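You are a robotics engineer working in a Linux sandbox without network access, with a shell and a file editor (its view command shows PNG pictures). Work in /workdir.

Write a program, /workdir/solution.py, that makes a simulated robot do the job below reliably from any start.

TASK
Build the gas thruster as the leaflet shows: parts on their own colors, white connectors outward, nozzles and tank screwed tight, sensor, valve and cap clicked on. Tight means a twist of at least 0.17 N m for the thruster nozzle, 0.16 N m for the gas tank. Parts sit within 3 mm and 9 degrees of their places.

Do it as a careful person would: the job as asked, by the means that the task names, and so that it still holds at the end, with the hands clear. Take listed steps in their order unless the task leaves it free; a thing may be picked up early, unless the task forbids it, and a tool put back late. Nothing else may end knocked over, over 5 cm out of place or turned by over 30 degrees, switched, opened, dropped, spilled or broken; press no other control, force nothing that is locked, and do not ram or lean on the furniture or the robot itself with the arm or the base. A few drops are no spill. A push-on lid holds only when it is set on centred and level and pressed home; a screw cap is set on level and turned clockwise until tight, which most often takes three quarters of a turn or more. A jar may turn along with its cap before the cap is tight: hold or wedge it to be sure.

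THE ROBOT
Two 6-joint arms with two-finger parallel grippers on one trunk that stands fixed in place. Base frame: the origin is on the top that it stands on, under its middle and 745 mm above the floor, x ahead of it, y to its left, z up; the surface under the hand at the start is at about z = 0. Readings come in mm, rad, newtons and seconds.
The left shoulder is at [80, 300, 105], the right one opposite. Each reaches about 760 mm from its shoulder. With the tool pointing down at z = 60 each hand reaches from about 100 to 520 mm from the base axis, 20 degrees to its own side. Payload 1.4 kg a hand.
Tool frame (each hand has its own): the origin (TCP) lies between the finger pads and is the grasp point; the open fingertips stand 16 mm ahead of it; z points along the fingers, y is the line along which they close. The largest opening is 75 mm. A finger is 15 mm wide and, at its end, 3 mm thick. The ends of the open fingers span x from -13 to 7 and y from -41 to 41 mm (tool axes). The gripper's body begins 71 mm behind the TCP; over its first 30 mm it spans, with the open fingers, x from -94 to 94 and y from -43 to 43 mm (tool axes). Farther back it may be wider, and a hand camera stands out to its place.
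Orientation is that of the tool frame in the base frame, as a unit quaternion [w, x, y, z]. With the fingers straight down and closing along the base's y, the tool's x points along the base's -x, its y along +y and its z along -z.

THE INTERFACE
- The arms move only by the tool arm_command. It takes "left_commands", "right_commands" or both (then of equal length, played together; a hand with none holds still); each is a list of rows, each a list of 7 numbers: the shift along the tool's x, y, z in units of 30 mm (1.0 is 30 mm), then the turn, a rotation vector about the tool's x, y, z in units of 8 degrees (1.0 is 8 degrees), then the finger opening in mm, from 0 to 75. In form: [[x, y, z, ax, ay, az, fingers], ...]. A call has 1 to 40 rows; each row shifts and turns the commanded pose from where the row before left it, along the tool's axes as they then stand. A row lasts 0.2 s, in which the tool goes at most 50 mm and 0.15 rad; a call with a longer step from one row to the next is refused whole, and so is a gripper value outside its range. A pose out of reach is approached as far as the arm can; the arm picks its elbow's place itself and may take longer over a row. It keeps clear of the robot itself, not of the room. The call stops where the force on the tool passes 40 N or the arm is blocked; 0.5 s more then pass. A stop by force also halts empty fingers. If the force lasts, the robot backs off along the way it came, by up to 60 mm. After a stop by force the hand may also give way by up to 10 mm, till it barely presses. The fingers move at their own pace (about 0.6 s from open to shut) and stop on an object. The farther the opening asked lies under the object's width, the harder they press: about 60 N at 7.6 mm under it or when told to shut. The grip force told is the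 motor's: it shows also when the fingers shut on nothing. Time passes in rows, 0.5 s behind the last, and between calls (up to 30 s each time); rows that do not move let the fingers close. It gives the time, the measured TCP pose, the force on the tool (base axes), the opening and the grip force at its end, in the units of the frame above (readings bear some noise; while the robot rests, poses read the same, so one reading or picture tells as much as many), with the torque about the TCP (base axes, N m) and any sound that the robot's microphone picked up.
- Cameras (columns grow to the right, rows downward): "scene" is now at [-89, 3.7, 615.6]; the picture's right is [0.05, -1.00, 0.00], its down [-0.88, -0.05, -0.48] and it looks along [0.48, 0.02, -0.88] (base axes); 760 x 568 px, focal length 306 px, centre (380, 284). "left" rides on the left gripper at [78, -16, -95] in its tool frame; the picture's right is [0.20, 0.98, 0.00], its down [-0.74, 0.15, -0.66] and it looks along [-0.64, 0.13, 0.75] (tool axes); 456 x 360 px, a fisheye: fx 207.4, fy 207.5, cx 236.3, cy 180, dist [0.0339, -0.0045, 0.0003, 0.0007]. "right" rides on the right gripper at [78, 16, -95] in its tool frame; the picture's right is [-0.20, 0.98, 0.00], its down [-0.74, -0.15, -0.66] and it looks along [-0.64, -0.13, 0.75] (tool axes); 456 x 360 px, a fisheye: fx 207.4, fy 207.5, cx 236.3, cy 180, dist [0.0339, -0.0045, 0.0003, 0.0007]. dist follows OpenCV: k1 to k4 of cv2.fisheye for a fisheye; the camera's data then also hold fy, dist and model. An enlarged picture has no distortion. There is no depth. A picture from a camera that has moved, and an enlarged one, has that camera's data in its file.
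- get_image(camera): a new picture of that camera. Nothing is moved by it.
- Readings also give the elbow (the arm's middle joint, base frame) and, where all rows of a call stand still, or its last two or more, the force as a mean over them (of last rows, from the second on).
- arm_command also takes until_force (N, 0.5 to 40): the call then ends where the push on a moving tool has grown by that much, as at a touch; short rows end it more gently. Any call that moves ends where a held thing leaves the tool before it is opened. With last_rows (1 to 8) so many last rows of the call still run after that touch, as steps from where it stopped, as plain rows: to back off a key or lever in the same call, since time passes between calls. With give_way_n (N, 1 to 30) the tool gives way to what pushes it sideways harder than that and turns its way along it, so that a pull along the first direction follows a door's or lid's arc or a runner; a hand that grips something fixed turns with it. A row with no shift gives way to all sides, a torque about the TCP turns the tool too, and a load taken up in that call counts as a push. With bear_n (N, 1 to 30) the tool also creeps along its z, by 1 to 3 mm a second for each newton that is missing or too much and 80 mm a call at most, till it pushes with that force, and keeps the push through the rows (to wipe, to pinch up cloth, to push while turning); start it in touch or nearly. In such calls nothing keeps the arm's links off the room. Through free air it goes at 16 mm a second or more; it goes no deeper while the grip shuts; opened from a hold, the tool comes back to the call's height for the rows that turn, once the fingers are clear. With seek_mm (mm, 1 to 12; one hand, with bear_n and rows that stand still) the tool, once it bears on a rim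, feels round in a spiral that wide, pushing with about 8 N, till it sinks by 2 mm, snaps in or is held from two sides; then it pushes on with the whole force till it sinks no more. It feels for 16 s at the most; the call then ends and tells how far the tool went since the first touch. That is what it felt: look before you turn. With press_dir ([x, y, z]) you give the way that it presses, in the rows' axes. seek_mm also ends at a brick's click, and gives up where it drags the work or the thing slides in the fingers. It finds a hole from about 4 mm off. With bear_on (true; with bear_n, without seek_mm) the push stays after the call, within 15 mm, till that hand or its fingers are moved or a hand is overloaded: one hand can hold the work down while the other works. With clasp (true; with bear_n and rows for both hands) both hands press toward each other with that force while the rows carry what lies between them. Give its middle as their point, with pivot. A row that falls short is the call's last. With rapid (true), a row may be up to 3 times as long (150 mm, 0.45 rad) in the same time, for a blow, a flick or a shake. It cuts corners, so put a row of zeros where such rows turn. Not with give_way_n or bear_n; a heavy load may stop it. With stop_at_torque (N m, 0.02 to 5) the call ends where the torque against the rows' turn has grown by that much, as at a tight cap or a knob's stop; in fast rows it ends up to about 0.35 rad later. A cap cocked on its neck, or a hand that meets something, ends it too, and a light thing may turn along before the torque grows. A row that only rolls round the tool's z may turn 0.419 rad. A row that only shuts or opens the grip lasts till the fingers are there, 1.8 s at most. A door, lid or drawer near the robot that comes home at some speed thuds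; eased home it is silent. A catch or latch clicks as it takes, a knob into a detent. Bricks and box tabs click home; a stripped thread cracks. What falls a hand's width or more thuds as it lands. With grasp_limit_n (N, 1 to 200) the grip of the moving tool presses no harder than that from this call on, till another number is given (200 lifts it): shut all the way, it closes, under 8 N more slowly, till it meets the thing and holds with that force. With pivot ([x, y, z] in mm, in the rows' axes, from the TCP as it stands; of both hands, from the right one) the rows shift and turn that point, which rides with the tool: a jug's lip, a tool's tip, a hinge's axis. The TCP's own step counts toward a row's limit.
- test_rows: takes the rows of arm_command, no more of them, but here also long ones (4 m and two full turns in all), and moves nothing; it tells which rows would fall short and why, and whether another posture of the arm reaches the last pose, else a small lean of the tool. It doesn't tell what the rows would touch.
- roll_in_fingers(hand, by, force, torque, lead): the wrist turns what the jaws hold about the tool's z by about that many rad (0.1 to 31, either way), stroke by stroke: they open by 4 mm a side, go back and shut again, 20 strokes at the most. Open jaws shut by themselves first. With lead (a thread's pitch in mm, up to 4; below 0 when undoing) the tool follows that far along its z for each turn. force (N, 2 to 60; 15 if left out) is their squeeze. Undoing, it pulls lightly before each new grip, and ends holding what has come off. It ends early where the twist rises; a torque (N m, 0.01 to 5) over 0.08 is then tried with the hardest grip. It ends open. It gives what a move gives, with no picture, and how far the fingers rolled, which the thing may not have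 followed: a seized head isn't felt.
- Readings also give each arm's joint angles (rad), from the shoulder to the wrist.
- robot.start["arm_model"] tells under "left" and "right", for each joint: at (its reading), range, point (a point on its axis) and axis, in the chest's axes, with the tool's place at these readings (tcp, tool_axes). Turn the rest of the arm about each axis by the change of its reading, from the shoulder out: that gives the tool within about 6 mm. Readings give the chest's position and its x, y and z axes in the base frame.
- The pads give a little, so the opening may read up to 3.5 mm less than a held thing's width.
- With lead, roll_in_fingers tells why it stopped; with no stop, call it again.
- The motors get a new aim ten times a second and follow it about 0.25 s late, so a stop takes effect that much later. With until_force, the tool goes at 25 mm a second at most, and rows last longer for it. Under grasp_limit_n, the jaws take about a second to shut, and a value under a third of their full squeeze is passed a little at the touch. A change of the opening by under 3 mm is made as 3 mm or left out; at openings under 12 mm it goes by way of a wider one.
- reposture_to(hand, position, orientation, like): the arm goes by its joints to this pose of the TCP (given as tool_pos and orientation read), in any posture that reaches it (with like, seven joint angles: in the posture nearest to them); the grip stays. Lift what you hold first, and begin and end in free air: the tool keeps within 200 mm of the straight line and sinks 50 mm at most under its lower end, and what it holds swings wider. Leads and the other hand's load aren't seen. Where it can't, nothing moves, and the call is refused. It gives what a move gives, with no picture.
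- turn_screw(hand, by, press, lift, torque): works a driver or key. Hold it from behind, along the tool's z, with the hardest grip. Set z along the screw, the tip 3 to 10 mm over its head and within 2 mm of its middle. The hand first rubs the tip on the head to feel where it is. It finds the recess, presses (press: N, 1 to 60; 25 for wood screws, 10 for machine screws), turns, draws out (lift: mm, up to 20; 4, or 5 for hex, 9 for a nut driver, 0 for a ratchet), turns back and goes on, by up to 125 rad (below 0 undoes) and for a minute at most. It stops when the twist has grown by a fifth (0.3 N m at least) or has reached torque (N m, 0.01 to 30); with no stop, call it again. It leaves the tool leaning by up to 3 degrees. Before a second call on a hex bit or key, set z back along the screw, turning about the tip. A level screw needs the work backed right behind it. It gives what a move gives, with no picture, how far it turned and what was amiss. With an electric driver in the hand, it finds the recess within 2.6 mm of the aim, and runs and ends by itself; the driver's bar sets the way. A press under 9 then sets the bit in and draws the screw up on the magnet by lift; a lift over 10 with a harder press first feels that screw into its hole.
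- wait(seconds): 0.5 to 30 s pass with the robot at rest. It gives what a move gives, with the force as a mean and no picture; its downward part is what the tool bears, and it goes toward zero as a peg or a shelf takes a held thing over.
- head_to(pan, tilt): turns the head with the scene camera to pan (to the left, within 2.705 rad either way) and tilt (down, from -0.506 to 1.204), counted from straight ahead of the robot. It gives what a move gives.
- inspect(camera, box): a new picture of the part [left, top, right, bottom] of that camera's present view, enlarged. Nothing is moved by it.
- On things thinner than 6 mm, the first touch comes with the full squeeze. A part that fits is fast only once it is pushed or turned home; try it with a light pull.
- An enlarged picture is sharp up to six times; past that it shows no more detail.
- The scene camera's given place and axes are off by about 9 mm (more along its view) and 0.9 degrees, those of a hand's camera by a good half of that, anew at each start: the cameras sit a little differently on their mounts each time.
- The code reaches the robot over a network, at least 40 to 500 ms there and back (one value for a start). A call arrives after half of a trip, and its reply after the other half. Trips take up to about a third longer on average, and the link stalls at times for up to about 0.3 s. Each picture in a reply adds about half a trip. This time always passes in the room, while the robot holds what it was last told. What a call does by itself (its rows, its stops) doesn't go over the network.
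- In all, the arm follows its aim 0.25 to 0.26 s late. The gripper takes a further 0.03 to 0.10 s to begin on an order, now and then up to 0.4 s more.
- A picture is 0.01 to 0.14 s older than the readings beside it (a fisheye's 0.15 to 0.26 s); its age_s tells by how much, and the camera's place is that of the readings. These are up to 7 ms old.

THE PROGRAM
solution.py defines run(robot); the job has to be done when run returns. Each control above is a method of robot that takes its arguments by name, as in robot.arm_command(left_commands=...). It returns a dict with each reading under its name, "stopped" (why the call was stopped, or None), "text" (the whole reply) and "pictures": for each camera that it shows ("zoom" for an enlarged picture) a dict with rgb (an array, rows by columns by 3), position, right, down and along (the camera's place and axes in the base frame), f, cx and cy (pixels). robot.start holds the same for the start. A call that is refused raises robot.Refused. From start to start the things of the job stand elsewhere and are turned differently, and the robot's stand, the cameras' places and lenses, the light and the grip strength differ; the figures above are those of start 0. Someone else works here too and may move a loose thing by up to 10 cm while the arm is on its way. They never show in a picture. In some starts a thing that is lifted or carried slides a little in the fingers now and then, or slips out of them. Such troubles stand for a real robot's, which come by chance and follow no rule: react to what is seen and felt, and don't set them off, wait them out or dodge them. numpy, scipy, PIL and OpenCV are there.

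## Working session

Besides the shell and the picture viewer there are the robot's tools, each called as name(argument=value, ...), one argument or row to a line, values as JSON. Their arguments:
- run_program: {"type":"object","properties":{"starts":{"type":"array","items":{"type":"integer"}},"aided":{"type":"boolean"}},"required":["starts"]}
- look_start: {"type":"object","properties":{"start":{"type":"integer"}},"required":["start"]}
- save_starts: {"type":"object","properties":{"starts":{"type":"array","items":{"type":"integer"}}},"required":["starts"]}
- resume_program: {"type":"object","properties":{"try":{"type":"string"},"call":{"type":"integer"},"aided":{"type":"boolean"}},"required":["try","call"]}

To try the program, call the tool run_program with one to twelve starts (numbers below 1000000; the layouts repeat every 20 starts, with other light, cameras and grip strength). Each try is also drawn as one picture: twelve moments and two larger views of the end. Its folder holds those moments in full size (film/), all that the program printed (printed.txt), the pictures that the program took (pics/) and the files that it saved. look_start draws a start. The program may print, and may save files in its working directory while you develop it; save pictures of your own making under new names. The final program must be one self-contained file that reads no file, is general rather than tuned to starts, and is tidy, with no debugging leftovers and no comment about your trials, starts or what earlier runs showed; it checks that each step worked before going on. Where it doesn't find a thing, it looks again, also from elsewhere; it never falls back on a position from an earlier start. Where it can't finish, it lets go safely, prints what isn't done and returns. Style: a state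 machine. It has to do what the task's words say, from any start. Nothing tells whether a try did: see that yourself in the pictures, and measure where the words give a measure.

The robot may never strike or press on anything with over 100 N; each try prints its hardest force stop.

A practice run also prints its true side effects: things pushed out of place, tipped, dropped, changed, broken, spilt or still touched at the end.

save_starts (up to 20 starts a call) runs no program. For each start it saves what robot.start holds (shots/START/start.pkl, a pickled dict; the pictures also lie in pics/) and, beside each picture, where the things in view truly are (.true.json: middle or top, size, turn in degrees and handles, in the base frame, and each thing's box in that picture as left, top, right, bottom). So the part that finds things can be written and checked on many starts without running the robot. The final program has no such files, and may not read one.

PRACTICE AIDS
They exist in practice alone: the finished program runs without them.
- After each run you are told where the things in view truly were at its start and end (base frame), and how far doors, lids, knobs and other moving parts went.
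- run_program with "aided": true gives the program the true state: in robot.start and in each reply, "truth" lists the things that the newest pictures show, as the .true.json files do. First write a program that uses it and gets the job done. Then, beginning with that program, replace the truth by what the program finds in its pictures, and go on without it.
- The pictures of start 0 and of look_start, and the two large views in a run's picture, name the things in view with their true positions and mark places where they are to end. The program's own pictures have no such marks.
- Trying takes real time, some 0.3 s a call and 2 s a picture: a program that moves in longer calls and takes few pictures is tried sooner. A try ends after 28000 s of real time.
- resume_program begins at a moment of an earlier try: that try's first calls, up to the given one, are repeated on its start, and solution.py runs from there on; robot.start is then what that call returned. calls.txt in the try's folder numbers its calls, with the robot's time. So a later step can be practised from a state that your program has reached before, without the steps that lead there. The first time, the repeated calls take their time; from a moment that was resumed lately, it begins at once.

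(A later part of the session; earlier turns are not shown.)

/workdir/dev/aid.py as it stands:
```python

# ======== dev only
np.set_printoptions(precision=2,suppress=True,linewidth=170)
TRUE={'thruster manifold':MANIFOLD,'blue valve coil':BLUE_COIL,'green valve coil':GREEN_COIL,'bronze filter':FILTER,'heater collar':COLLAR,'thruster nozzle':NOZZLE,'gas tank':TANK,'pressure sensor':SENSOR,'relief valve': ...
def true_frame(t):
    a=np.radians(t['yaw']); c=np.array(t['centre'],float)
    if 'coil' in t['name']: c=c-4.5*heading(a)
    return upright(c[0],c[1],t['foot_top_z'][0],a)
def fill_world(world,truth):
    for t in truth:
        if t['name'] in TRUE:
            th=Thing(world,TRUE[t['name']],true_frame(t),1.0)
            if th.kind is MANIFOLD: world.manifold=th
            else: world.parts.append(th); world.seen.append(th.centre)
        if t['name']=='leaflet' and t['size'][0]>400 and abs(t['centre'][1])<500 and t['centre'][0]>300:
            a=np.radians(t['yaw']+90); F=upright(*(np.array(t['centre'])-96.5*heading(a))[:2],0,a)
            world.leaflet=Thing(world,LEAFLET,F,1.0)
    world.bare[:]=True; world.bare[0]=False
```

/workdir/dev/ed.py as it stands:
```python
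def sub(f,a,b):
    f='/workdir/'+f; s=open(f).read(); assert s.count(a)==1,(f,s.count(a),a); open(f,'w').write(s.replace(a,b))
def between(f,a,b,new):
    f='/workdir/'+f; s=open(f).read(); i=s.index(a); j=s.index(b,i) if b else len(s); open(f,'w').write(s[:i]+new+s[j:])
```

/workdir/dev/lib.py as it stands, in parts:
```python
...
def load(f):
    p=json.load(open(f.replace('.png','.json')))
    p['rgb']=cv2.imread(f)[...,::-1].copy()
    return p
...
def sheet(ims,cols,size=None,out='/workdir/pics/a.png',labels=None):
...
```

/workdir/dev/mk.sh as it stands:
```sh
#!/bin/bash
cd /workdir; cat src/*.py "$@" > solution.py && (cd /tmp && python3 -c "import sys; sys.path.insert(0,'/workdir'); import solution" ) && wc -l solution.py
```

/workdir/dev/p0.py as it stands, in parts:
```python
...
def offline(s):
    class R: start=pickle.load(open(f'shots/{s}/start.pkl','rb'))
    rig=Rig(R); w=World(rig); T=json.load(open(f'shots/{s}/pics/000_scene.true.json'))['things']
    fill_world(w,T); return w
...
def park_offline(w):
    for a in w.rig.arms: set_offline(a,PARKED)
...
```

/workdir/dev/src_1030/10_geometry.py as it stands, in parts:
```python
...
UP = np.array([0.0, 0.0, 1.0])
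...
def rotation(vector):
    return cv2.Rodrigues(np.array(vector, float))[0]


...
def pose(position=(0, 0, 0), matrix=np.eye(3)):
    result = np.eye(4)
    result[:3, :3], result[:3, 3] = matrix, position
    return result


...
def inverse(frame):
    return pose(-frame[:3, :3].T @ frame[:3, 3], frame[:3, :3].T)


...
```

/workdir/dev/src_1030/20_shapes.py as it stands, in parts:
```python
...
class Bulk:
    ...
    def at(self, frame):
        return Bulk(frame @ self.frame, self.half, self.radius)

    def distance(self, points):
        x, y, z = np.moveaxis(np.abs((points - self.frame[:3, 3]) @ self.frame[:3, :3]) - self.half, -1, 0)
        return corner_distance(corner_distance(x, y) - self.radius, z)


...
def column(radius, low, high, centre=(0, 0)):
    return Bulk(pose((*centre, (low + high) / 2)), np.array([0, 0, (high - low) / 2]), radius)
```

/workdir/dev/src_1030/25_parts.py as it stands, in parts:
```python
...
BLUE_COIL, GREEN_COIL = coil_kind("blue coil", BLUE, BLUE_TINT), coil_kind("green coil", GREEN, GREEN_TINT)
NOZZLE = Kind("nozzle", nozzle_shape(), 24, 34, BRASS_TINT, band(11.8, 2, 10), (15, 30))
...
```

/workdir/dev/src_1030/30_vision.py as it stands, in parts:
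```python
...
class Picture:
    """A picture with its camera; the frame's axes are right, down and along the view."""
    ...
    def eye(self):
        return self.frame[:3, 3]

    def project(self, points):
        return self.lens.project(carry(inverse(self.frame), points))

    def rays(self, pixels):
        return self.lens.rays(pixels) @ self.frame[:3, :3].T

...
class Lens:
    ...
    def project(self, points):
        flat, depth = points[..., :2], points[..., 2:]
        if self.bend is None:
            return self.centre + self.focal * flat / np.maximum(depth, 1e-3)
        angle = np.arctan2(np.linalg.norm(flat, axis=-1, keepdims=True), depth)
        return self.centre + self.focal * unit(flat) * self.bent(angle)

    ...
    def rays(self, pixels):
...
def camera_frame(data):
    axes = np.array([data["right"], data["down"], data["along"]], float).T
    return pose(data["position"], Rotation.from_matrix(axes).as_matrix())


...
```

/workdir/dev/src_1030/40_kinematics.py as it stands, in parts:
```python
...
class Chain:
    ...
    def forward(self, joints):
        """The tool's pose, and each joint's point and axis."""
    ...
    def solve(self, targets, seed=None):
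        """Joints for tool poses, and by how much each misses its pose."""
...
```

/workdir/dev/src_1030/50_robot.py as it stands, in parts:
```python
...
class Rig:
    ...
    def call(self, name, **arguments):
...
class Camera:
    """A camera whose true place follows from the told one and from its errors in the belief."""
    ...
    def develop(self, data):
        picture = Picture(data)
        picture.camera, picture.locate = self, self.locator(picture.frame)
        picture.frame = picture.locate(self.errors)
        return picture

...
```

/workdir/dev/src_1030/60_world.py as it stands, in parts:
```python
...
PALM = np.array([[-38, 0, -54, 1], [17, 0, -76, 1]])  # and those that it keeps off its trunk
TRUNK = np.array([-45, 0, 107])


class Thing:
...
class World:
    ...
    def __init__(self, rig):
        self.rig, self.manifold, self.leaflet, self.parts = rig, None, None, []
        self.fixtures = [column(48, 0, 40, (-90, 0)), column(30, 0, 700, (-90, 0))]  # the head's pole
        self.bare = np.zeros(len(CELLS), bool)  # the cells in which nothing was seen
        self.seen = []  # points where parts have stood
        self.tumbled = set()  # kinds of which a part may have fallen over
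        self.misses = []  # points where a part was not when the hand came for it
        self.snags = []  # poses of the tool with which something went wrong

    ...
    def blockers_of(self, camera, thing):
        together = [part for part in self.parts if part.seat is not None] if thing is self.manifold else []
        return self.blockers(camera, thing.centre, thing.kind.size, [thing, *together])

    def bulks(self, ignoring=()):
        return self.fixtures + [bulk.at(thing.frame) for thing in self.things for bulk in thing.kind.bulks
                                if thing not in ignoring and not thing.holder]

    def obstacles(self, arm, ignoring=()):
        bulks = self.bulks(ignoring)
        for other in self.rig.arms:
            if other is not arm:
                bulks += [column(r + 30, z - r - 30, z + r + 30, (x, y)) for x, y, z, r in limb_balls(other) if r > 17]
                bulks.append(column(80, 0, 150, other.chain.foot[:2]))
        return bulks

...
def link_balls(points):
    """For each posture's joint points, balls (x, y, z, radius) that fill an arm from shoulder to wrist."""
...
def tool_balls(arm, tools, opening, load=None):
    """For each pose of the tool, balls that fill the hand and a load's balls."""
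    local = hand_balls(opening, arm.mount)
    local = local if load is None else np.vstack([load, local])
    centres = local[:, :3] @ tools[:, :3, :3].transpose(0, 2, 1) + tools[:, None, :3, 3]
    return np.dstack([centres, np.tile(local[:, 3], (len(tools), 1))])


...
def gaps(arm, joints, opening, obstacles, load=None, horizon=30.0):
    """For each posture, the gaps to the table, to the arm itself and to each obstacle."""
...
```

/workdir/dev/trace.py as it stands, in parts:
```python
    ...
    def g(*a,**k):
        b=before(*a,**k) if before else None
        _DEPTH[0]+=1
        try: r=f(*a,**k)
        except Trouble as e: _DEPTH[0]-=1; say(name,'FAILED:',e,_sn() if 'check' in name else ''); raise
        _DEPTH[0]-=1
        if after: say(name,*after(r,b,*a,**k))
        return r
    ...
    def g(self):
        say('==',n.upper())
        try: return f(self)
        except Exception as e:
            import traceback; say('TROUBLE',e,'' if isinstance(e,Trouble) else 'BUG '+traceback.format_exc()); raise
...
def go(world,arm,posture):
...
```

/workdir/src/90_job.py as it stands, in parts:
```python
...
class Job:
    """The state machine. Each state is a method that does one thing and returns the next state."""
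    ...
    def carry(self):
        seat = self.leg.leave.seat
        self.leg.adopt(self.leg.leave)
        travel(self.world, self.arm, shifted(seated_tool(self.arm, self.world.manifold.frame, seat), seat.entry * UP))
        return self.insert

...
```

View /workdir/pics/a.png

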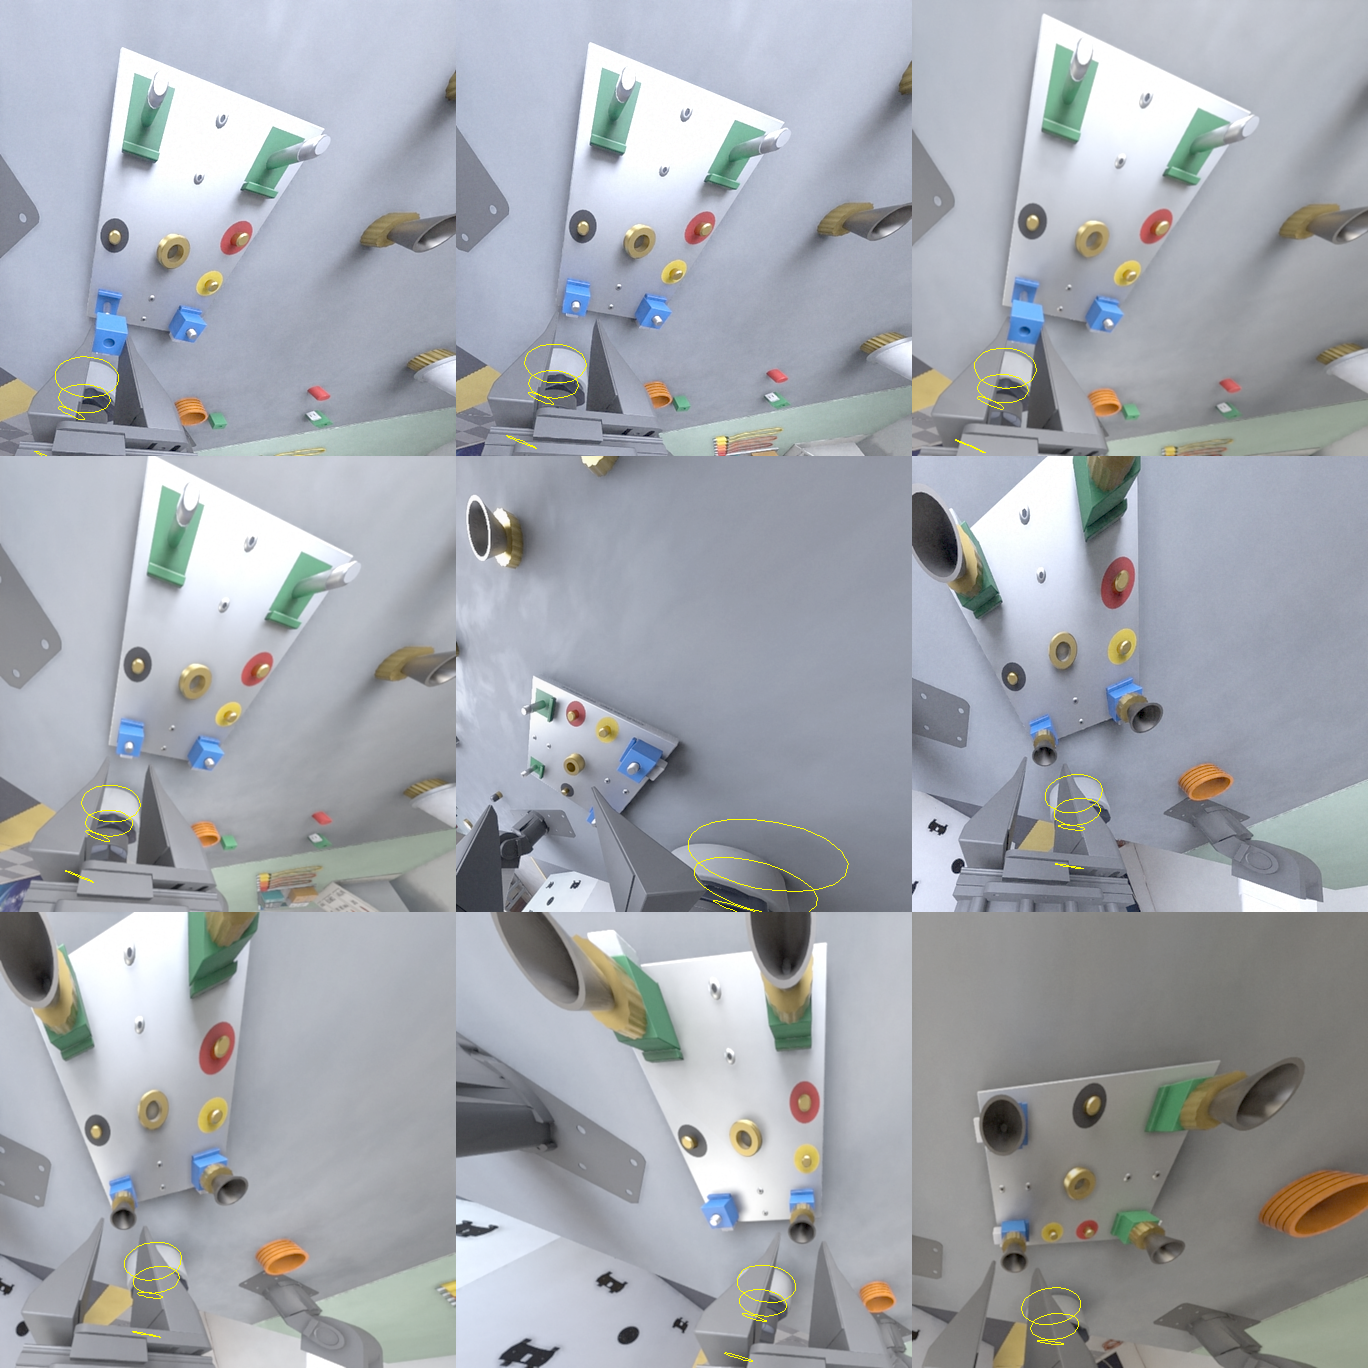

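```bash
cd /workdir; cat > dev/d5.py <<'E'
class _Stop(Exception): pass
_fetch0=Job.fetch
def _fetch(self):
    w,arm=self.world,self.arm
    if not hasattr(self,'_done'):
        self._done=1
        out=np.sign(arm.chain.foot[1])*arm.chain.axes[0,2]
        for n,q in enumerate([[-1.7*out,-0.72,2.0,0.9,1.57,0],[-1.7*out,-0.9,2.0,0.4,1.57,0],[-0.9*out,-0.1,1.5,0.2,1.57+0.9*out,0],[-0.9*out,-0.1,1.5,0.2,1.57-0.9*out,0]]):
            try: go(w,arm,np.array(q))
            except Trouble as e: print(e); continue
            d=w.rig.call("get_image",camera=arm.name)["pictures"][arm.name]; p=arm.develop(d)
            pickle.dump((d,p.frame),open(f'pole{n}.pkl','wb'))
        return self.take_stock
    return _fetch0(self)
if POLE: Job.fetch=_fetch
_tick=Job.tick_off
def _tick_off(self):
    r=_tick(self)
    if self.steps[0][0].kind is NOZZLE: raise _Stop
    return r
Job.tick_off=_tick_off
_fit2=fit
def fit(pic,shape,frame,dev,blockers=(),*a,**k):
    f=_fit2(pic,shape,frame,dev,blockers,*a,**k)
    fit.last=_fit2.__globals__['fit'].last if False else getattr(fit,'last',f)
    return f
del fit; fit=_fit2
_PIC=[None]
_dev=Camera.develop
def _develop(self,d): p=_dev(self,d); p.raw=d; _PIC[0]=p; return p
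Camera.develop=_develop
def _dump(tag,kind,frame,blockers):
    if kind in (BLUE_COIL,GREEN_COIL):
        p=_PIC[0]; pickle.dump(dict(raw=p.raw,view=p.frame,kind=kind.name,frame=frame,blockers=blockers,camera=p.camera.name),open(f'c_{_N[0]:04d}_{tag}.pkl','wb'))
_sight=sight
def sight(world,picture,thing,*a,**k):
    r=_sight(world,picture,thing,*a,**k)
    if r: _dump('sight',thing.kind,r.frame,world.blockers_of(picture.camera,thing))
    return r
_cl=check_load
def check_load(world,arm):
    r=_cl(world,arm)
    _dump('load',arm.load.kind,arm.grip,[(s,inverse(arm.tool)@f) for s,f in world.blockers_of(arm,arm.load)])
    return r
_cs=check_seat
def check_seat(world,arm,part,seat):
    r=_cs(world,arm,part,seat)
    _dump('seat',part.kind,fit.last.frame,world.blockers_of(arm,part))
    return r
def run(robot):
    try: Job(robot).run()
    except _Stop: pass
E
echo "POLE=1" > /tmp/flag.py; dev/mk.sh dev/trace.py /tmp/flag.py dev/d5.py
```

```text
2693 solution.py
```

run_program(
  starts=[129,130],
)

```text
start 129: the program crashed; ended at 116 s after 72 calls; force stops 0; side effects: none; picture: runs/035_start129/film.png
truly, at the start (base frame, mm): thruster manifold middle [386.0, -145.0, 24.0], turned -42.0 degrees; blue valve coil middle [231.0, -144.0, 12.0], turned -80.0 degrees; blue valve coil middle [70.0, -109.0, 12.0], turned -109.0 degrees; green valve coil middle [308.0, -263.0, 12.0], turned 158.0 degrees; green valve coil middle [487.0, -409.0, 12.0], turned -62.0 degrees; bronze filter middle [144.0, -96.0, 18.0], turned 174.0 degrees; heater collar middle [525.0, -330.0, 14.0], turned -20.0 degrees; thruster nozzle middle [260.0, 27.0, 17.0], turned 42.0 degrees; thruster nozzle middle [114.0, -64.0, 17.0], turned -169.0 degrees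; thruster nozzle middle [592.0, -202.0, 17.0], turned -74.0 degrees; thruster nozzle middle [642.0, -271.0, 17.0], turned -51.0 degrees; gas tank middle [721.0, -239.0, 49.0], turned 153.0 degrees; pressure sensor middle [347.0, -8.0, 17.0], turned -144.0 degrees; relief valve middle [254.0, -204.0, 14.0], turned -172.0 degrees; fill port cap middle [562.0, -149.0, 10.0], turned 69.0 degrees; leaflet middle [549.0, 58.0, 133.0], turned -46.0 degrees
truly, at the end (base frame, mm): thruster manifold middle [386.0, -145.0, 24.0], turned -42.0 degrees; blue valve coil middle [231.0, -144.0, 12.0], turned -80.0 degrees; blue valve coil middle [70.0, -109.0, 12.0], turned -109.0 degrees; green valve coil middle [308.0, -263.0, 12.0], turned 158.0 degrees; bronze filter middle [144.0, -96.0, 18.0], turned 174.0 degrees; thruster nozzle middle [260.0, 27.0, 17.0], turned 42.0 degrees; thruster nozzle middle [114.0, -64.0, 17.0], turned -169.0 degrees; thruster nozzle middle [592.0, -202.0, 17.0], turned -74.0 degrees; thruster nozzle middle [642.0, -271.0, 17.0], turned -51.0 degrees; gas tank middle [721.0, -239.0, 49.0], turned 153.0 degrees; pressure sensor middle [347.0, -8.0, 17.0], turned -144.0 degrees; relief valve middle [254.0, -204.0, 14.0], turned -172.0 degrees; fill port cap middle [562.0, -149.0, 10.0], turned 69.0 degrees; leaflet middle [549.0, 58.0, 133.0], turned -46.0 degrees; scorched rotor middle [-166.0, 230.0, 8.0], turned -45.0 degrees; leaflet middle [-188.0, 561.0, 133.0], turned -45.0 degrees
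truly, parts that move: window handle turns from 0 (shut) to 90 (open) degrees: 0 at the start, 0 to 0 on the way, 0 at the end
Traceback (most recent call last):
  File "solution.py", line 2692, in run
    try: Job(robot).run()
         ~~~~~~~~~~~~~~^^
  File "solution.py", line 2314, in run
    state = state()
  File "solution.py", line 2655, in _fetch
    return _fetch0(self)
  File "solution.py", line 2602, in g
    try: return f(self)
                ~^^^^^^
  File "solution.py", line 2387, in fetch
    reach_for(self.world, leg.part, leg.take)
    ~~~~~~~~~^^^^^^^^^^^^^^^^^^^^^^^^^^^^^^^^
  File "solution.py", line 2069, in reach_for
    check(world, arm, world.manifold if hold.seat else part)
    ~~~~~^^^^^^^^^^^^^^^^^^^^^^^^^^^^^^^^^^^^^^^^^^^^^^^^^^^
  File "solution.py", line 2565, in g
    try: r=f(*a,**k)
           ~^^^^^^^^
  File "solution.py", line 1358, in check
    found = sight(world, picture, thing, radius, tilt)
  File "solution.py", line 2679, in sight
    if r: _dump('sight',thing.kind,r.frame,world.blockers_of(picture.camera,thing))
          ~~~~~^^^^^^^^^^^^^^^^^^^^^^^^^^^^^^^^^^^^^^^^^^^^^^^^^^^^^^^^^^^^^^^^^^^^
  File "solution.py", line 2675, in _dump
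    p=_PIC[0]; pickle.dump(dict(raw=p.raw,view=p.frame,kind=kind.name,frame=frame,blockers=blockers,camera=p.camera.name),open(f'c_{_N[0]:04d}_{tag}.pkl','wb'))
               ~~~~~~~~~~~^^^^^^^^^^^^^^^^^^^^^^^^^^^^^^^^^^^^^^^^^^^^^^^^^^^^^^^^^^^^^^^^^^^^^^^^^^^^^^^^^^^^^^^^^^^^^^^^^^^^^^^^^^^^^^^^^^^^^^^^^^^^^^^^^^^^^^
_pickle.PicklingError: Can't pickle <class '<run_path>.Shape'>: import of module '<run_path>' failed

start 130: the program crashed; ended at 115 s after 89 calls; force stops 0; side effects: none; picture: runs/035_start130/film.png
truly, at the start (base frame, mm): thruster manifold middle [228.0, 195.0, 24.0], turned 169.0 degrees; blue valve coil middle [626.0, 140.0, 12.0], turned 111.0 degrees; blue valve coil middle [404.0, 260.0, 12.0], turned 46.0 degrees; green valve coil middle [350.0, 312.0, 12.0], turned 37.0 degrees; green valve coil middle [92.0, -77.0, 12.0], turned -4.0 degrees; bronze filter middle [455.0, 375.0, 18.0], turned -139.0 degrees; heater collar middle [8.0, -120.0, 14.0], turned -68.0 degrees; thruster nozzle middle [513.0, 250.0, 17.0], turned 102.0 degrees; thruster nozzle middle [447.0, 297.0, 17.0], turned -53.0 degrees; thruster nozzle middle [213.0, -92.0, 17.0], turned -132.0 degrees; thruster nozzle middle [246.0, -3.0, 17.0], turned 42.0 degrees; gas tank middle [117.0, 23.0, 49.0], turned 25.0 degrees; pressure sensor middle [463.0, 132.0, 17.0], turned 65.0 degrees; relief valve middle [625.0, 228.0, 14.0], turned -73.0 degrees; fill port cap middle [391.0, 139.0, 10.0], turned -26.0 degrees; leaflet middle [458.0, -75.0, 133.0], turned -134.0 degrees
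truly, at the end (base frame, mm): thruster manifold middle [228.0, 195.0, 24.0], turned 169.0 degrees; blue valve coil middle [626.0, 140.0, 12.0], turned 111.0 degrees; blue valve coil middle [404.0, 260.0, 12.0], turned 46.0 degrees; green valve coil middle [350.0, 312.0, 12.0], turned 37.0 degrees; green valve coil middle [92.0, -77.0, 12.0], turned -4.0 degrees; bronze filter middle [455.0, 375.0, 18.0], turned -139.0 degrees; heater collar middle [8.0, -120.0, 14.0], turned -68.0 degrees; thruster nozzle middle [513.0, 250.0, 17.0], turned 102.0 degrees; thruster nozzle middle [447.0, 297.0, 17.0], turned -53.0 degrees; thruster nozzle middle [213.0, -92.0, 17.0], turned -132.0 degrees; thruster nozzle middle [246.0, -3.0, 17.0], turned 42.0 degrees; gas tank middle [117.0, 23.0, 49.0], turned 25.0 degrees; pressure sensor middle [463.0, 132.0, 17.0], turned 65.0 degrees; relief valve middle [625.0, 228.0, 14.0], turned -73.0 degrees; fill port cap middle [391.0, 139.0, 10.0], turned -26.0 degrees; leaflet middle [458.0, -75.0, 133.0], turned -134.0 degrees
Traceback (most recent call last):
  File "solution.py", line 2692, in run
    try: Job(robot).run()
         ~~~~~~~~~~~~~~^^
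  File "solution.py", line 2314, in run
    state = state()
  File "solution.py", line 2655, in _fetch
    return _fetch0(self)
  File "solution.py", line 2602, in g
    try: return f(self)
                ~^^^^^^
  File "solution.py", line 2387, in fetch
    reach_for(self.world, leg.part, leg.take)
    ~~~~~~~~~^^^^^^^^^^^^^^^^^^^^^^^^^^^^^^^^
  File "solution.py", line 2069, in reach_for
    check(world, arm, world.manifold if hold.seat else part)
    ~~~~~^^^^^^^^^^^^^^^^^^^^^^^^^^^^^^^^^^^^^^^^^^^^^^^^^^^
  File "solution.py", line 2565, in g
    try: r=f(*a,**k)
           ~^^^^^^^^
  File "solution.py", line 1358, in check
    found = sight(world, picture, thing, radius, tilt)
  File "solution.py", line 2679, in sight
    if r: _dump('sight',thing.kind,r.frame,world.blockers_of(picture.camera,thing))
          ~~~~~^^^^^^^^^^^^^^^^^^^^^^^^^^^^^^^^^^^^^^^^^^^^^^^^^^^^^^^^^^^^^^^^^^^^
  File "solution.py", line 2675, in _dump
    p=_PIC[0]; pickle.dump(dict(raw=p.raw,view=p.frame,kind=kind.name,frame=frame,blockers=blockers,camera=p.camera.name),open(f'c_{_N[0]:04d}_{tag}.pkl','wb'))
               ~~~~~~~~~~~^^^^^^^^^^^^^^^^^^^^^^^^^^^^^^^^^^^^^^^^^^^^^^^^^^^^^^^^^^^^^^^^^^^^^^^^^^^^^^^^^^^^^^^^^^^^^^^^^^^^^^^^^^^^^^^^^^^^^^^^^^^^^^^^^^^^^^
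_pickle.PicklingError: Can't pickle <class '<run_path>.Shape'>: import of module '<run_path>' failed
```

```bash
cd /workdir; cat > /tmp/pole.py <<'E'
exec(open('/workdir/dev/lib.py').read())
L=pose(matrix=rotation((0,-math.radians(23),0)))
ims=[]
for f in sorted(glob.glob('runs/035*/pole*.pkl')):
    d,fr=pickle.load(open(f,'rb')); p=Picture(d); p.frame=fr; im=cv2.resize(np.uint8(255*(np.asarray(d['rgb'])/255.)**.7),None,fx=2,fy=2,interpolation=cv2.INTER_CUBIC); print(f,fr[:3,3])
    for z,r,T in [(0,55,np.eye(4)),(40,40,np.eye(4))]+[(z,22,L) for z in (60,120,200,300,400,500,600)]:
        cv2.polylines(im,[np.int32(2*p.project(carry(T,np.array([[r*np.cos(a),r*np.sin(a),z] for a in np.linspace(0,6.28,24)]))))],True,(255,255,0),1)
    ims.append(im)
sheet(ims,3,520)
E
python3 /tmp/pole.py
```

```text
runs/035_start129/pole0.pkl [  37.56 -197.27  244.72]
runs/035_start129/pole1.pkl [  31.7  -149.75  313.96]
runs/035_start129/pole2.pkl [210.89  -6.48 338.87]
runs/035_start129/pole3.pkl [310.49 -65.   338.36]
runs/035_start130/pole0.pkl [ 23.35 182.8  248.43]
runs/035_start130/pole1.pkl [ 14.84 140.85 328.83]
runs/035_start130/pole2.pkl [208.43  -0.82 347.64]
runs/035_start130/pole3.pkl [310.69  50.9  349.6 ]
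```

View /workdir/pics/a.png

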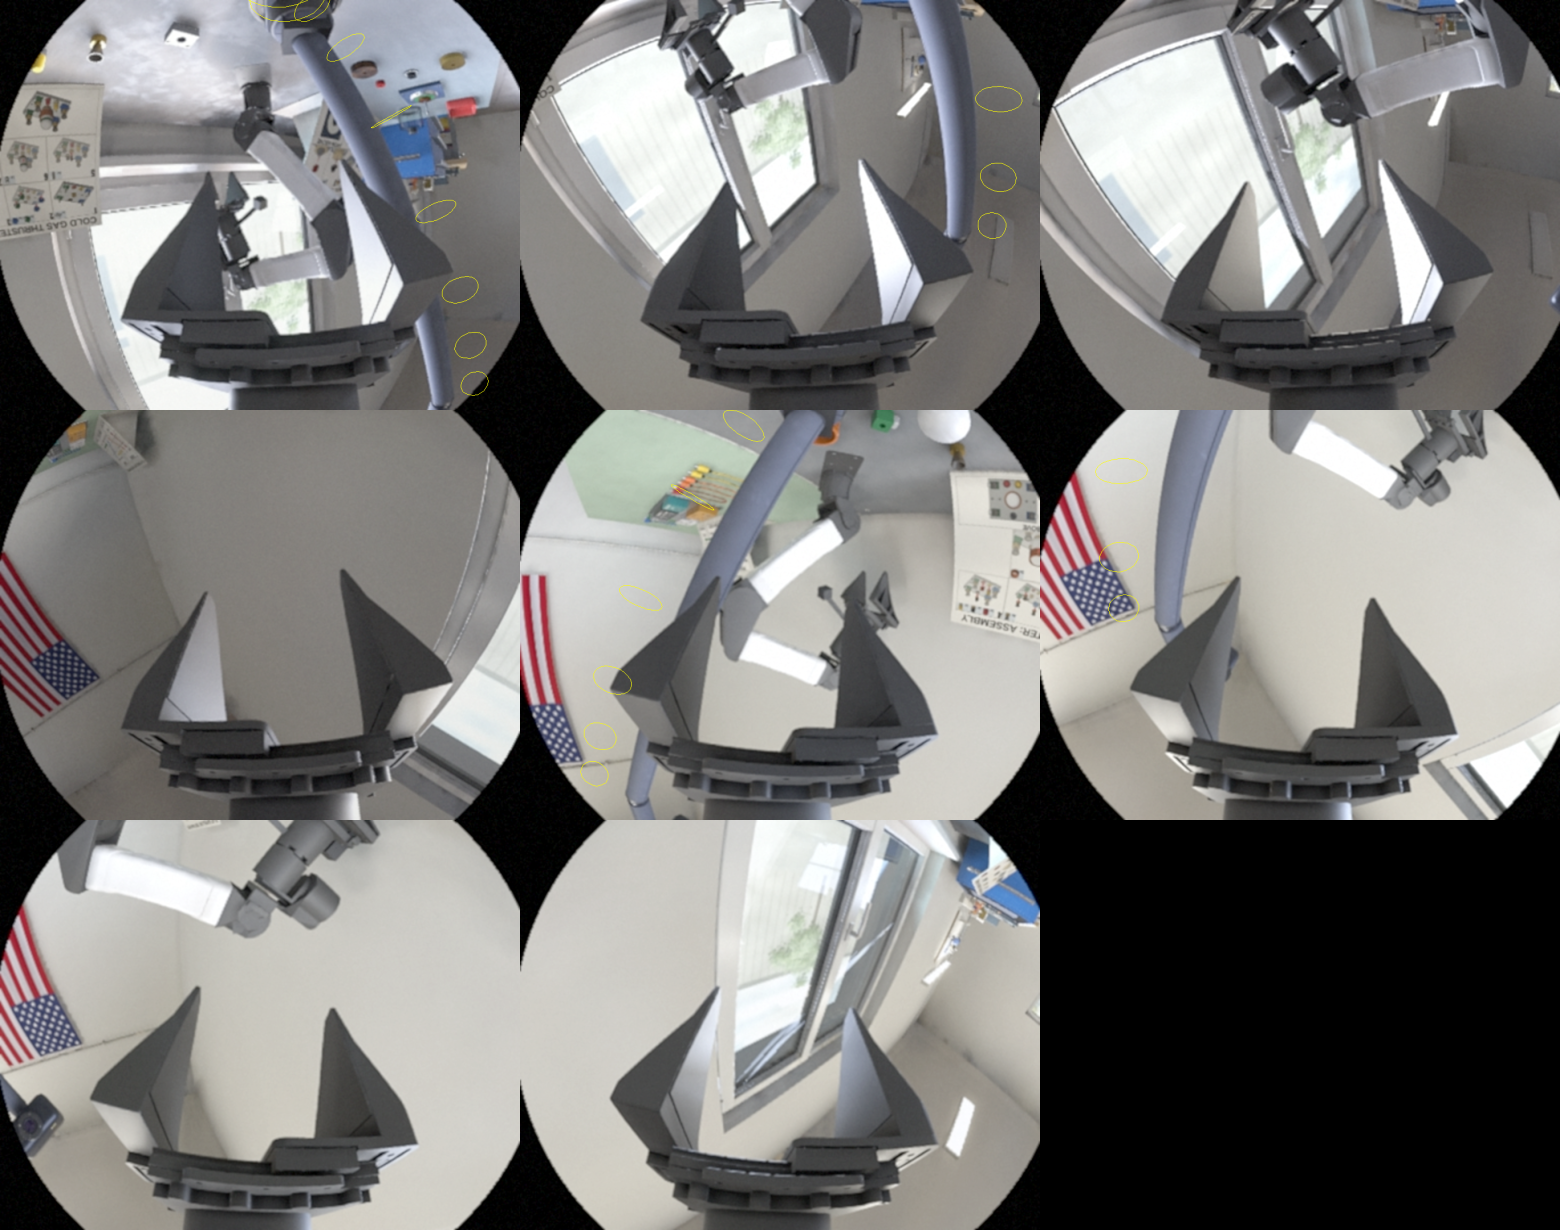

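```bash
cd /workdir; cat > /tmp/pole.py <<'E'
exec(open('/workdir/dev/lib.py').read())
for f,pts in (('runs/035_start129/pole0.pkl',[(290,5),(297,25),(310,45),(345,105),(375,160),(395,205),(430,330),(440,400)]),('runs/035_start130/pole0.pkl',[(285,15),(240,85),(200,150),(180,190),(120,380)]),('runs/035_start129/pole1.pkl',[(412,5),(432,80),(440,160),(437,235)])):
    d,fr=pickle.load(open(f,'rb')); p=Picture(d); p.frame=fr
    r=p.rays(np.array(pts)/1.14); print((p.eye-r*p.eye[1]/r[:,1:2]).round())
L=pose((0,0,75),rotation((0,-math.radians(20),0)))
ims=[]
for f in sorted(glob.glob('runs/035*/pole0.pkl')):
    d,fr=pickle.load(open(f,'rb')); p=Picture(d); p.frame=fr; im=cv2.resize(np.uint8(255*(np.asarray(d['rgb'])/255.)**.7),None,fx=2,fy=2,interpolation=cv2.INTER_CUBIC); print(f,fr[:3,3])
    for z,r,T in [(0,50,np.eye(4)),(40,45,np.eye(4)),(75,40,np.eye(4))]+[(z,20,L) for z in (0,60,120,200,300,400,500,600)]:
        cv2.polylines(im,[np.int32(2*p.project(carry(T,np.array([[r*np.cos(a),r*np.sin(a),z] for a in np.linspace(0,6.28,24)]))))],True,(255,255,0),1)
    ims.append(im)
for f in ['runs/034_start130/pics/000_scene.png','runs/034_start129/pics/000_scene.png']:
    d=load(f); p=Picture(d); im=d['rgb'].copy()
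    for z,r,T in [(0,50,np.eye(4)),(40,45,np.eye(4)),(75,40,np.eye(4))]+[(z,20,L) for z in (0,60,120,200,300,400)]:
        cv2.polylines(im,[np.int32(p.project(carry(T,np.array([[r*np.cos(a),r*np.sin(a),z] for a in np.linspace(0,6.28,24)]))))],True,(255,255,0),1)
    ims.append(im[268:,200:600])
sheet(ims,2,700)
E
python3 /tmp/pole.py
```

```text
[[  -1.   -0.   51.]
 [  -3.    0.   80.]
 [ -12.    0.  106.]
 [ -34.    0.  172.]
 [ -55.    0.  223.]
 [ -70.    0.  265.]
 [-118.    0.  409.]
 [-167.    0.  552.]]
[[   7.    0.  105.]
 [ -19.    0.  179.]
 [ -43.    0.  236.]
 [ -56.    0.  270.]
 [-144.    0.  535.]]
[[ -77.    0.  300.]
 [ -97.    0.  354.]
 [-123.    0.  429.]
 [-164.    0.  549.]]
runs/035_start129/pole0.pkl [  37.56 -197.27  244.72]
runs/035_start130/pole0.pkl [ 23.35 182.8  248.43]
```

View /workdir/pics/a.png

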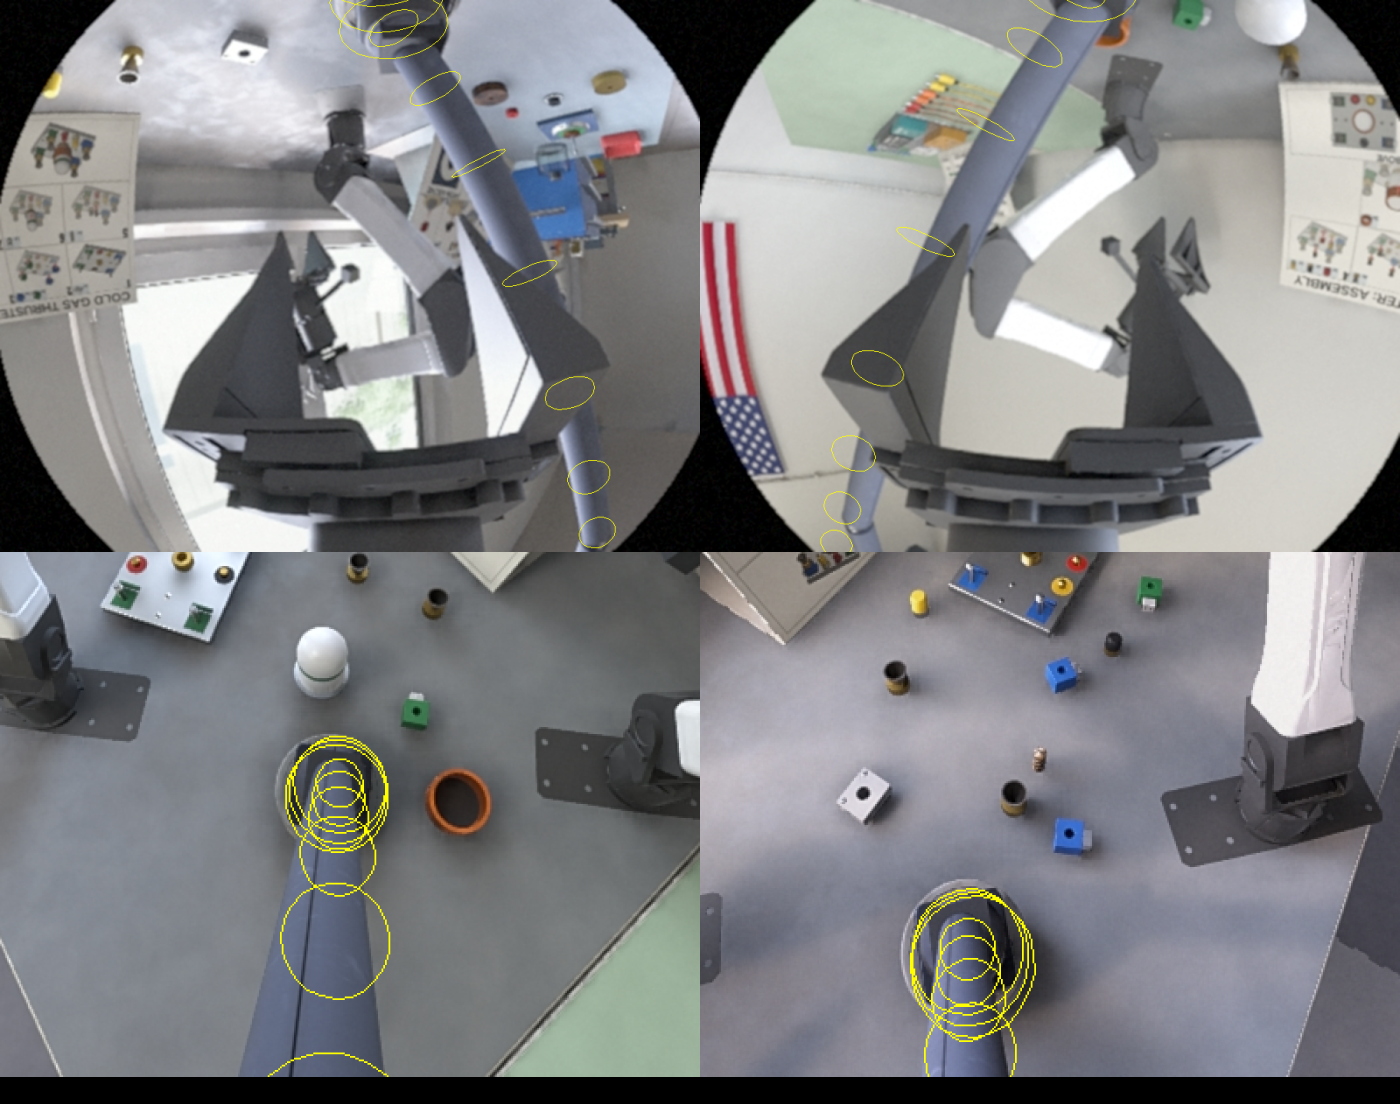

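```bash
cd /workdir; cat dev/p0.py; cat dev/self4.py; cat > /tmp/e.py <<'E'
exec(open('/workdir/dev/ed.py').read())
sub('src/60_world.py','''        self.fixtures = [column(48, 0, 40, (-90, 0)), column(30, 0, 700, (-90, 0))]  # the head's pole
''','')
sub('src/60_world.py','''TRUNK = np.array([-45, 0, 107])
''','''TRUNK = np.array([-45, 0, 107])
POLE = [column(53, 0, 90), column(25, 0, 520).at(pose(90 * UP, rotation((0, -0.34, 0))))]  # that carries the head
''')
sub('src/60_world.py','self.fixtures +','POLE +')
E
python3 /tmp/e.py; grep -n fixtures src/*; grep -n "log.txt" /dev/null; grep "^\[214 \|^\[232 " runs/034_start125/log.txt | cut -c1-420
```

```text
exec(open('/workdir/dev/lib.py').read()); exec(open('/workdir/dev/aid.py').read())
import time
def offline(s):
    class R: start=pickle.load(open(f'shots/{s}/start.pkl','rb'))
    rig=Rig(R); w=World(rig); T=json.load(open(f'shots/{s}/pics/000_scene.true.json'))['things']
    fill_world(w,T); return w
def set_offline(a,q):
    T=a.chain.forward(q)[0]; x,y,z,ww=Rotation.from_matrix(T[:3,:3]).as_quat()
    a.rig.readings={**a.rig.readings,a.name+'_tool_pos':T[:3,3],a.name+'_orientation':[ww,x,y,z],a.name+'_joint angles':np.insert(q,2,0)}
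def park_offline(w):
    for a in w.rig.arms: set_offline(a,PARKED)
def hs(h): return f'{h.arm.name[0]} TOUCH {(h.tool@pose((0,0,16)))[:3,3]-h.place[:3,3]} z{h.tool[:3,2]} y{h.tool[:3,1]}' if isinstance(h.grasp,Touch) else f'{h.arm.name[0]}{h.grasp.tilt}'+('x' if h.grasp.across else '')+('s' if h.grasp.slant else '')+('t' if h.grasp.depth!=PADS else '')+(f'/{np.degrees(h.stroke):.0f}' if h.stroke else '')
def simulate(w,steps):
    out=[]
    for step in steps:
        n=0
        while step:
            for k in {x.kind for x in step}:
                if not any(p.kind is k and p.seat is None for p in w.parts): step[:]=[x for x in step if x.kind is not k]; out.append('absent '+k.name)
            if not step: break
            try: leg=plan_leg(w,step)
            except Trouble as e: out.append('NONE:'+step[0].kind.name); step.pop(0); continue
            out.append(f'{leg.part.kind.name[:2]}:{hs(leg.take)}'+('' if leg.leave.seat else '>'+('LIE' if leg.leave.place[2,2]<.7 else 'SET')+str(leg.leave.place[:2,3].round()))+(f'/{np.degrees(leg.leave.stroke):.0f}' if leg.leave.stroke else '')+f'({leg.cost:.0f})')
            if leg.leave.seat: leg.part.seat=leg.leave.seat.home; step.remove(leg.leave.seat); n=0
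            else:
                leg.part.put(leg.leave.place,1); n+=1
                if n>4: out.append('LOOP'); step.pop(0); n=0
    return out
if __name__=='__main__':
  for s in map(int,sys.argv[1:]):
    w=offline(s); park_offline(w); t=time.time()
    out=simulate(w,leaflet_steps()); print(s,'%.0fs'%(time.time()-t),*out,flush=True)
src=open('/workdir/dev/self3.py').read().split('for seed')[0]; exec(src)
p=np.array([-38,-54,17,-76,-45,23,107,1,121.])
bad=[o for o in O if 'body' in o[3] and o[2][1]>6]
b=dist(BAD,p[:-1]).min(1)
for o,x in sorted(zip(bad,b),key=lambda z:-z[1])[:16]:
    T,q,g,t=o; B=arm_balls(arm,q[None],30)[0]
    print(round(x),'own',round(g[1]),'pole',round(g[2:4].min()),'oth',round(g[4:].min()),'tcp',T[:3,3].round(),'cam',B[-1,:3].round(),'body',B[-6,:3].round(),'j4',B[7,:3].round(),t[t.find('short by'):][:32])
[214 355s]   unsettled [-2.53  0.43  4.31  0.36  1.   -0.63] lead [ 17.13  -5.35 -19.72  -1.2   -3.09   2.17] q [ 2.7   0.3   2.23  1.    2.16 -0.78] F [-4.6 14.  23. ] Tz -1.12 time_s: 355.2 left_tool_pos: [-54.9, 114.8, 21.8] left_orientation: [0.125, 0.914, -0.218, 0.32] left_wrist_force: [-4.6, 14.0, 23.0] left_wrist_torque: [1.27, 2.65, -1.12] left_finger_gap: 35.4 left_
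[214 355s] TROUBLE the blue coil or something by it is in the way of the fingers 
[214 355s] == RECOVER
[232 397s]   unsettled [-1.07  1.82  2.25  0.81 -0.1  -0.8 ] lead [ 16.44  -7.5  -17.14  -2.19  -1.07   3.12] q [ 2.78  0.09  2.5   0.76  2.26 -1.11] F [-3.5 19.6 31. ] Tz -1.56 time_s: 396.6 left_tool_pos: [-47.6, 112.6, 21.5] left_orientation: [0.185, 0.859, -0.374, 0.299] left_wrist_force: [-3.5, 19.6, 31.0] left_wrist_torque: [2.61, 2.92, -1.56] left_finger_gap: 41.2 left
```

```bash
cd /workdir; cat > /tmp/q.py <<'E'
exec(open('/workdir/dev/p0.py').read().split("if __name__")[0])
import re
def pics(d):
    fs=sorted(glob.glob(d+'/pics/*_zoom.json'),key=lambda f:int(re.findall(r'(\d+)_zoom',f)[0]))
    return dict(zip([int(l.split()[0]) for l in open(d+'/calls.txt') if 'inspect' in l],fs))
w=offline(3); park_offline(w); a=w.rig.arms[1]
T=camera_frame(json.load(open(pics('runs/034_start123')[447])))@inverse(a.mount)
q,_=a.chain.solve(T[None]); print(T,q)
tools,points=a.forward(q); B=np.vstack([link_balls(points)[0],tool_balls(a,tools,36)[0]])
print(points[0].round())
for name,b in zip(['foot','pole'],POLE): g=b.distance(B[:,:3])-B[:,3]; print(name,g.min(),B[g.argmin()],g.argmin())
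print(gaps(a,q,36,w.obstacles(a),horizon=80))
E
python3 /tmp/q.py
```

```text
[[   0.89    0.01    0.46  155.29]
 [   0.04   -1.     -0.06 -104.26]
 [   0.46    0.07   -0.89   51.33]
 [   0.      0.      0.      1.  ]] [[ 1.67 -0.12  2.4   0.98  2.04 -1.47]]
[[  60. -300.   64.]
 [  58. -280.  105.]
 [  61. -310.  367.]
 [  39.  -87.  250.]
 [  36.  -58.  172.]
 [  56.  -99.  145.]]
foot 17.959823403710686 [ 42.41 -63.02  64.61   5.  ] 167
pole 1.2691648170793286 [ 31.98 -11.25 189.33  38.  ] 14
[[32 49 17  1 80 80 80 80 80 80 80 80 80 80 80 80 80 80 80 80 80 80 80 80 80 80 80 80 80 80 80 80 80 80 80 80 80 80 80 80 80 80 80 80 80 80 80 80 80 80 80 80 80 80 80
  80 80 80 80 80 80 80 80 80 80 80 80 80 80]]
```

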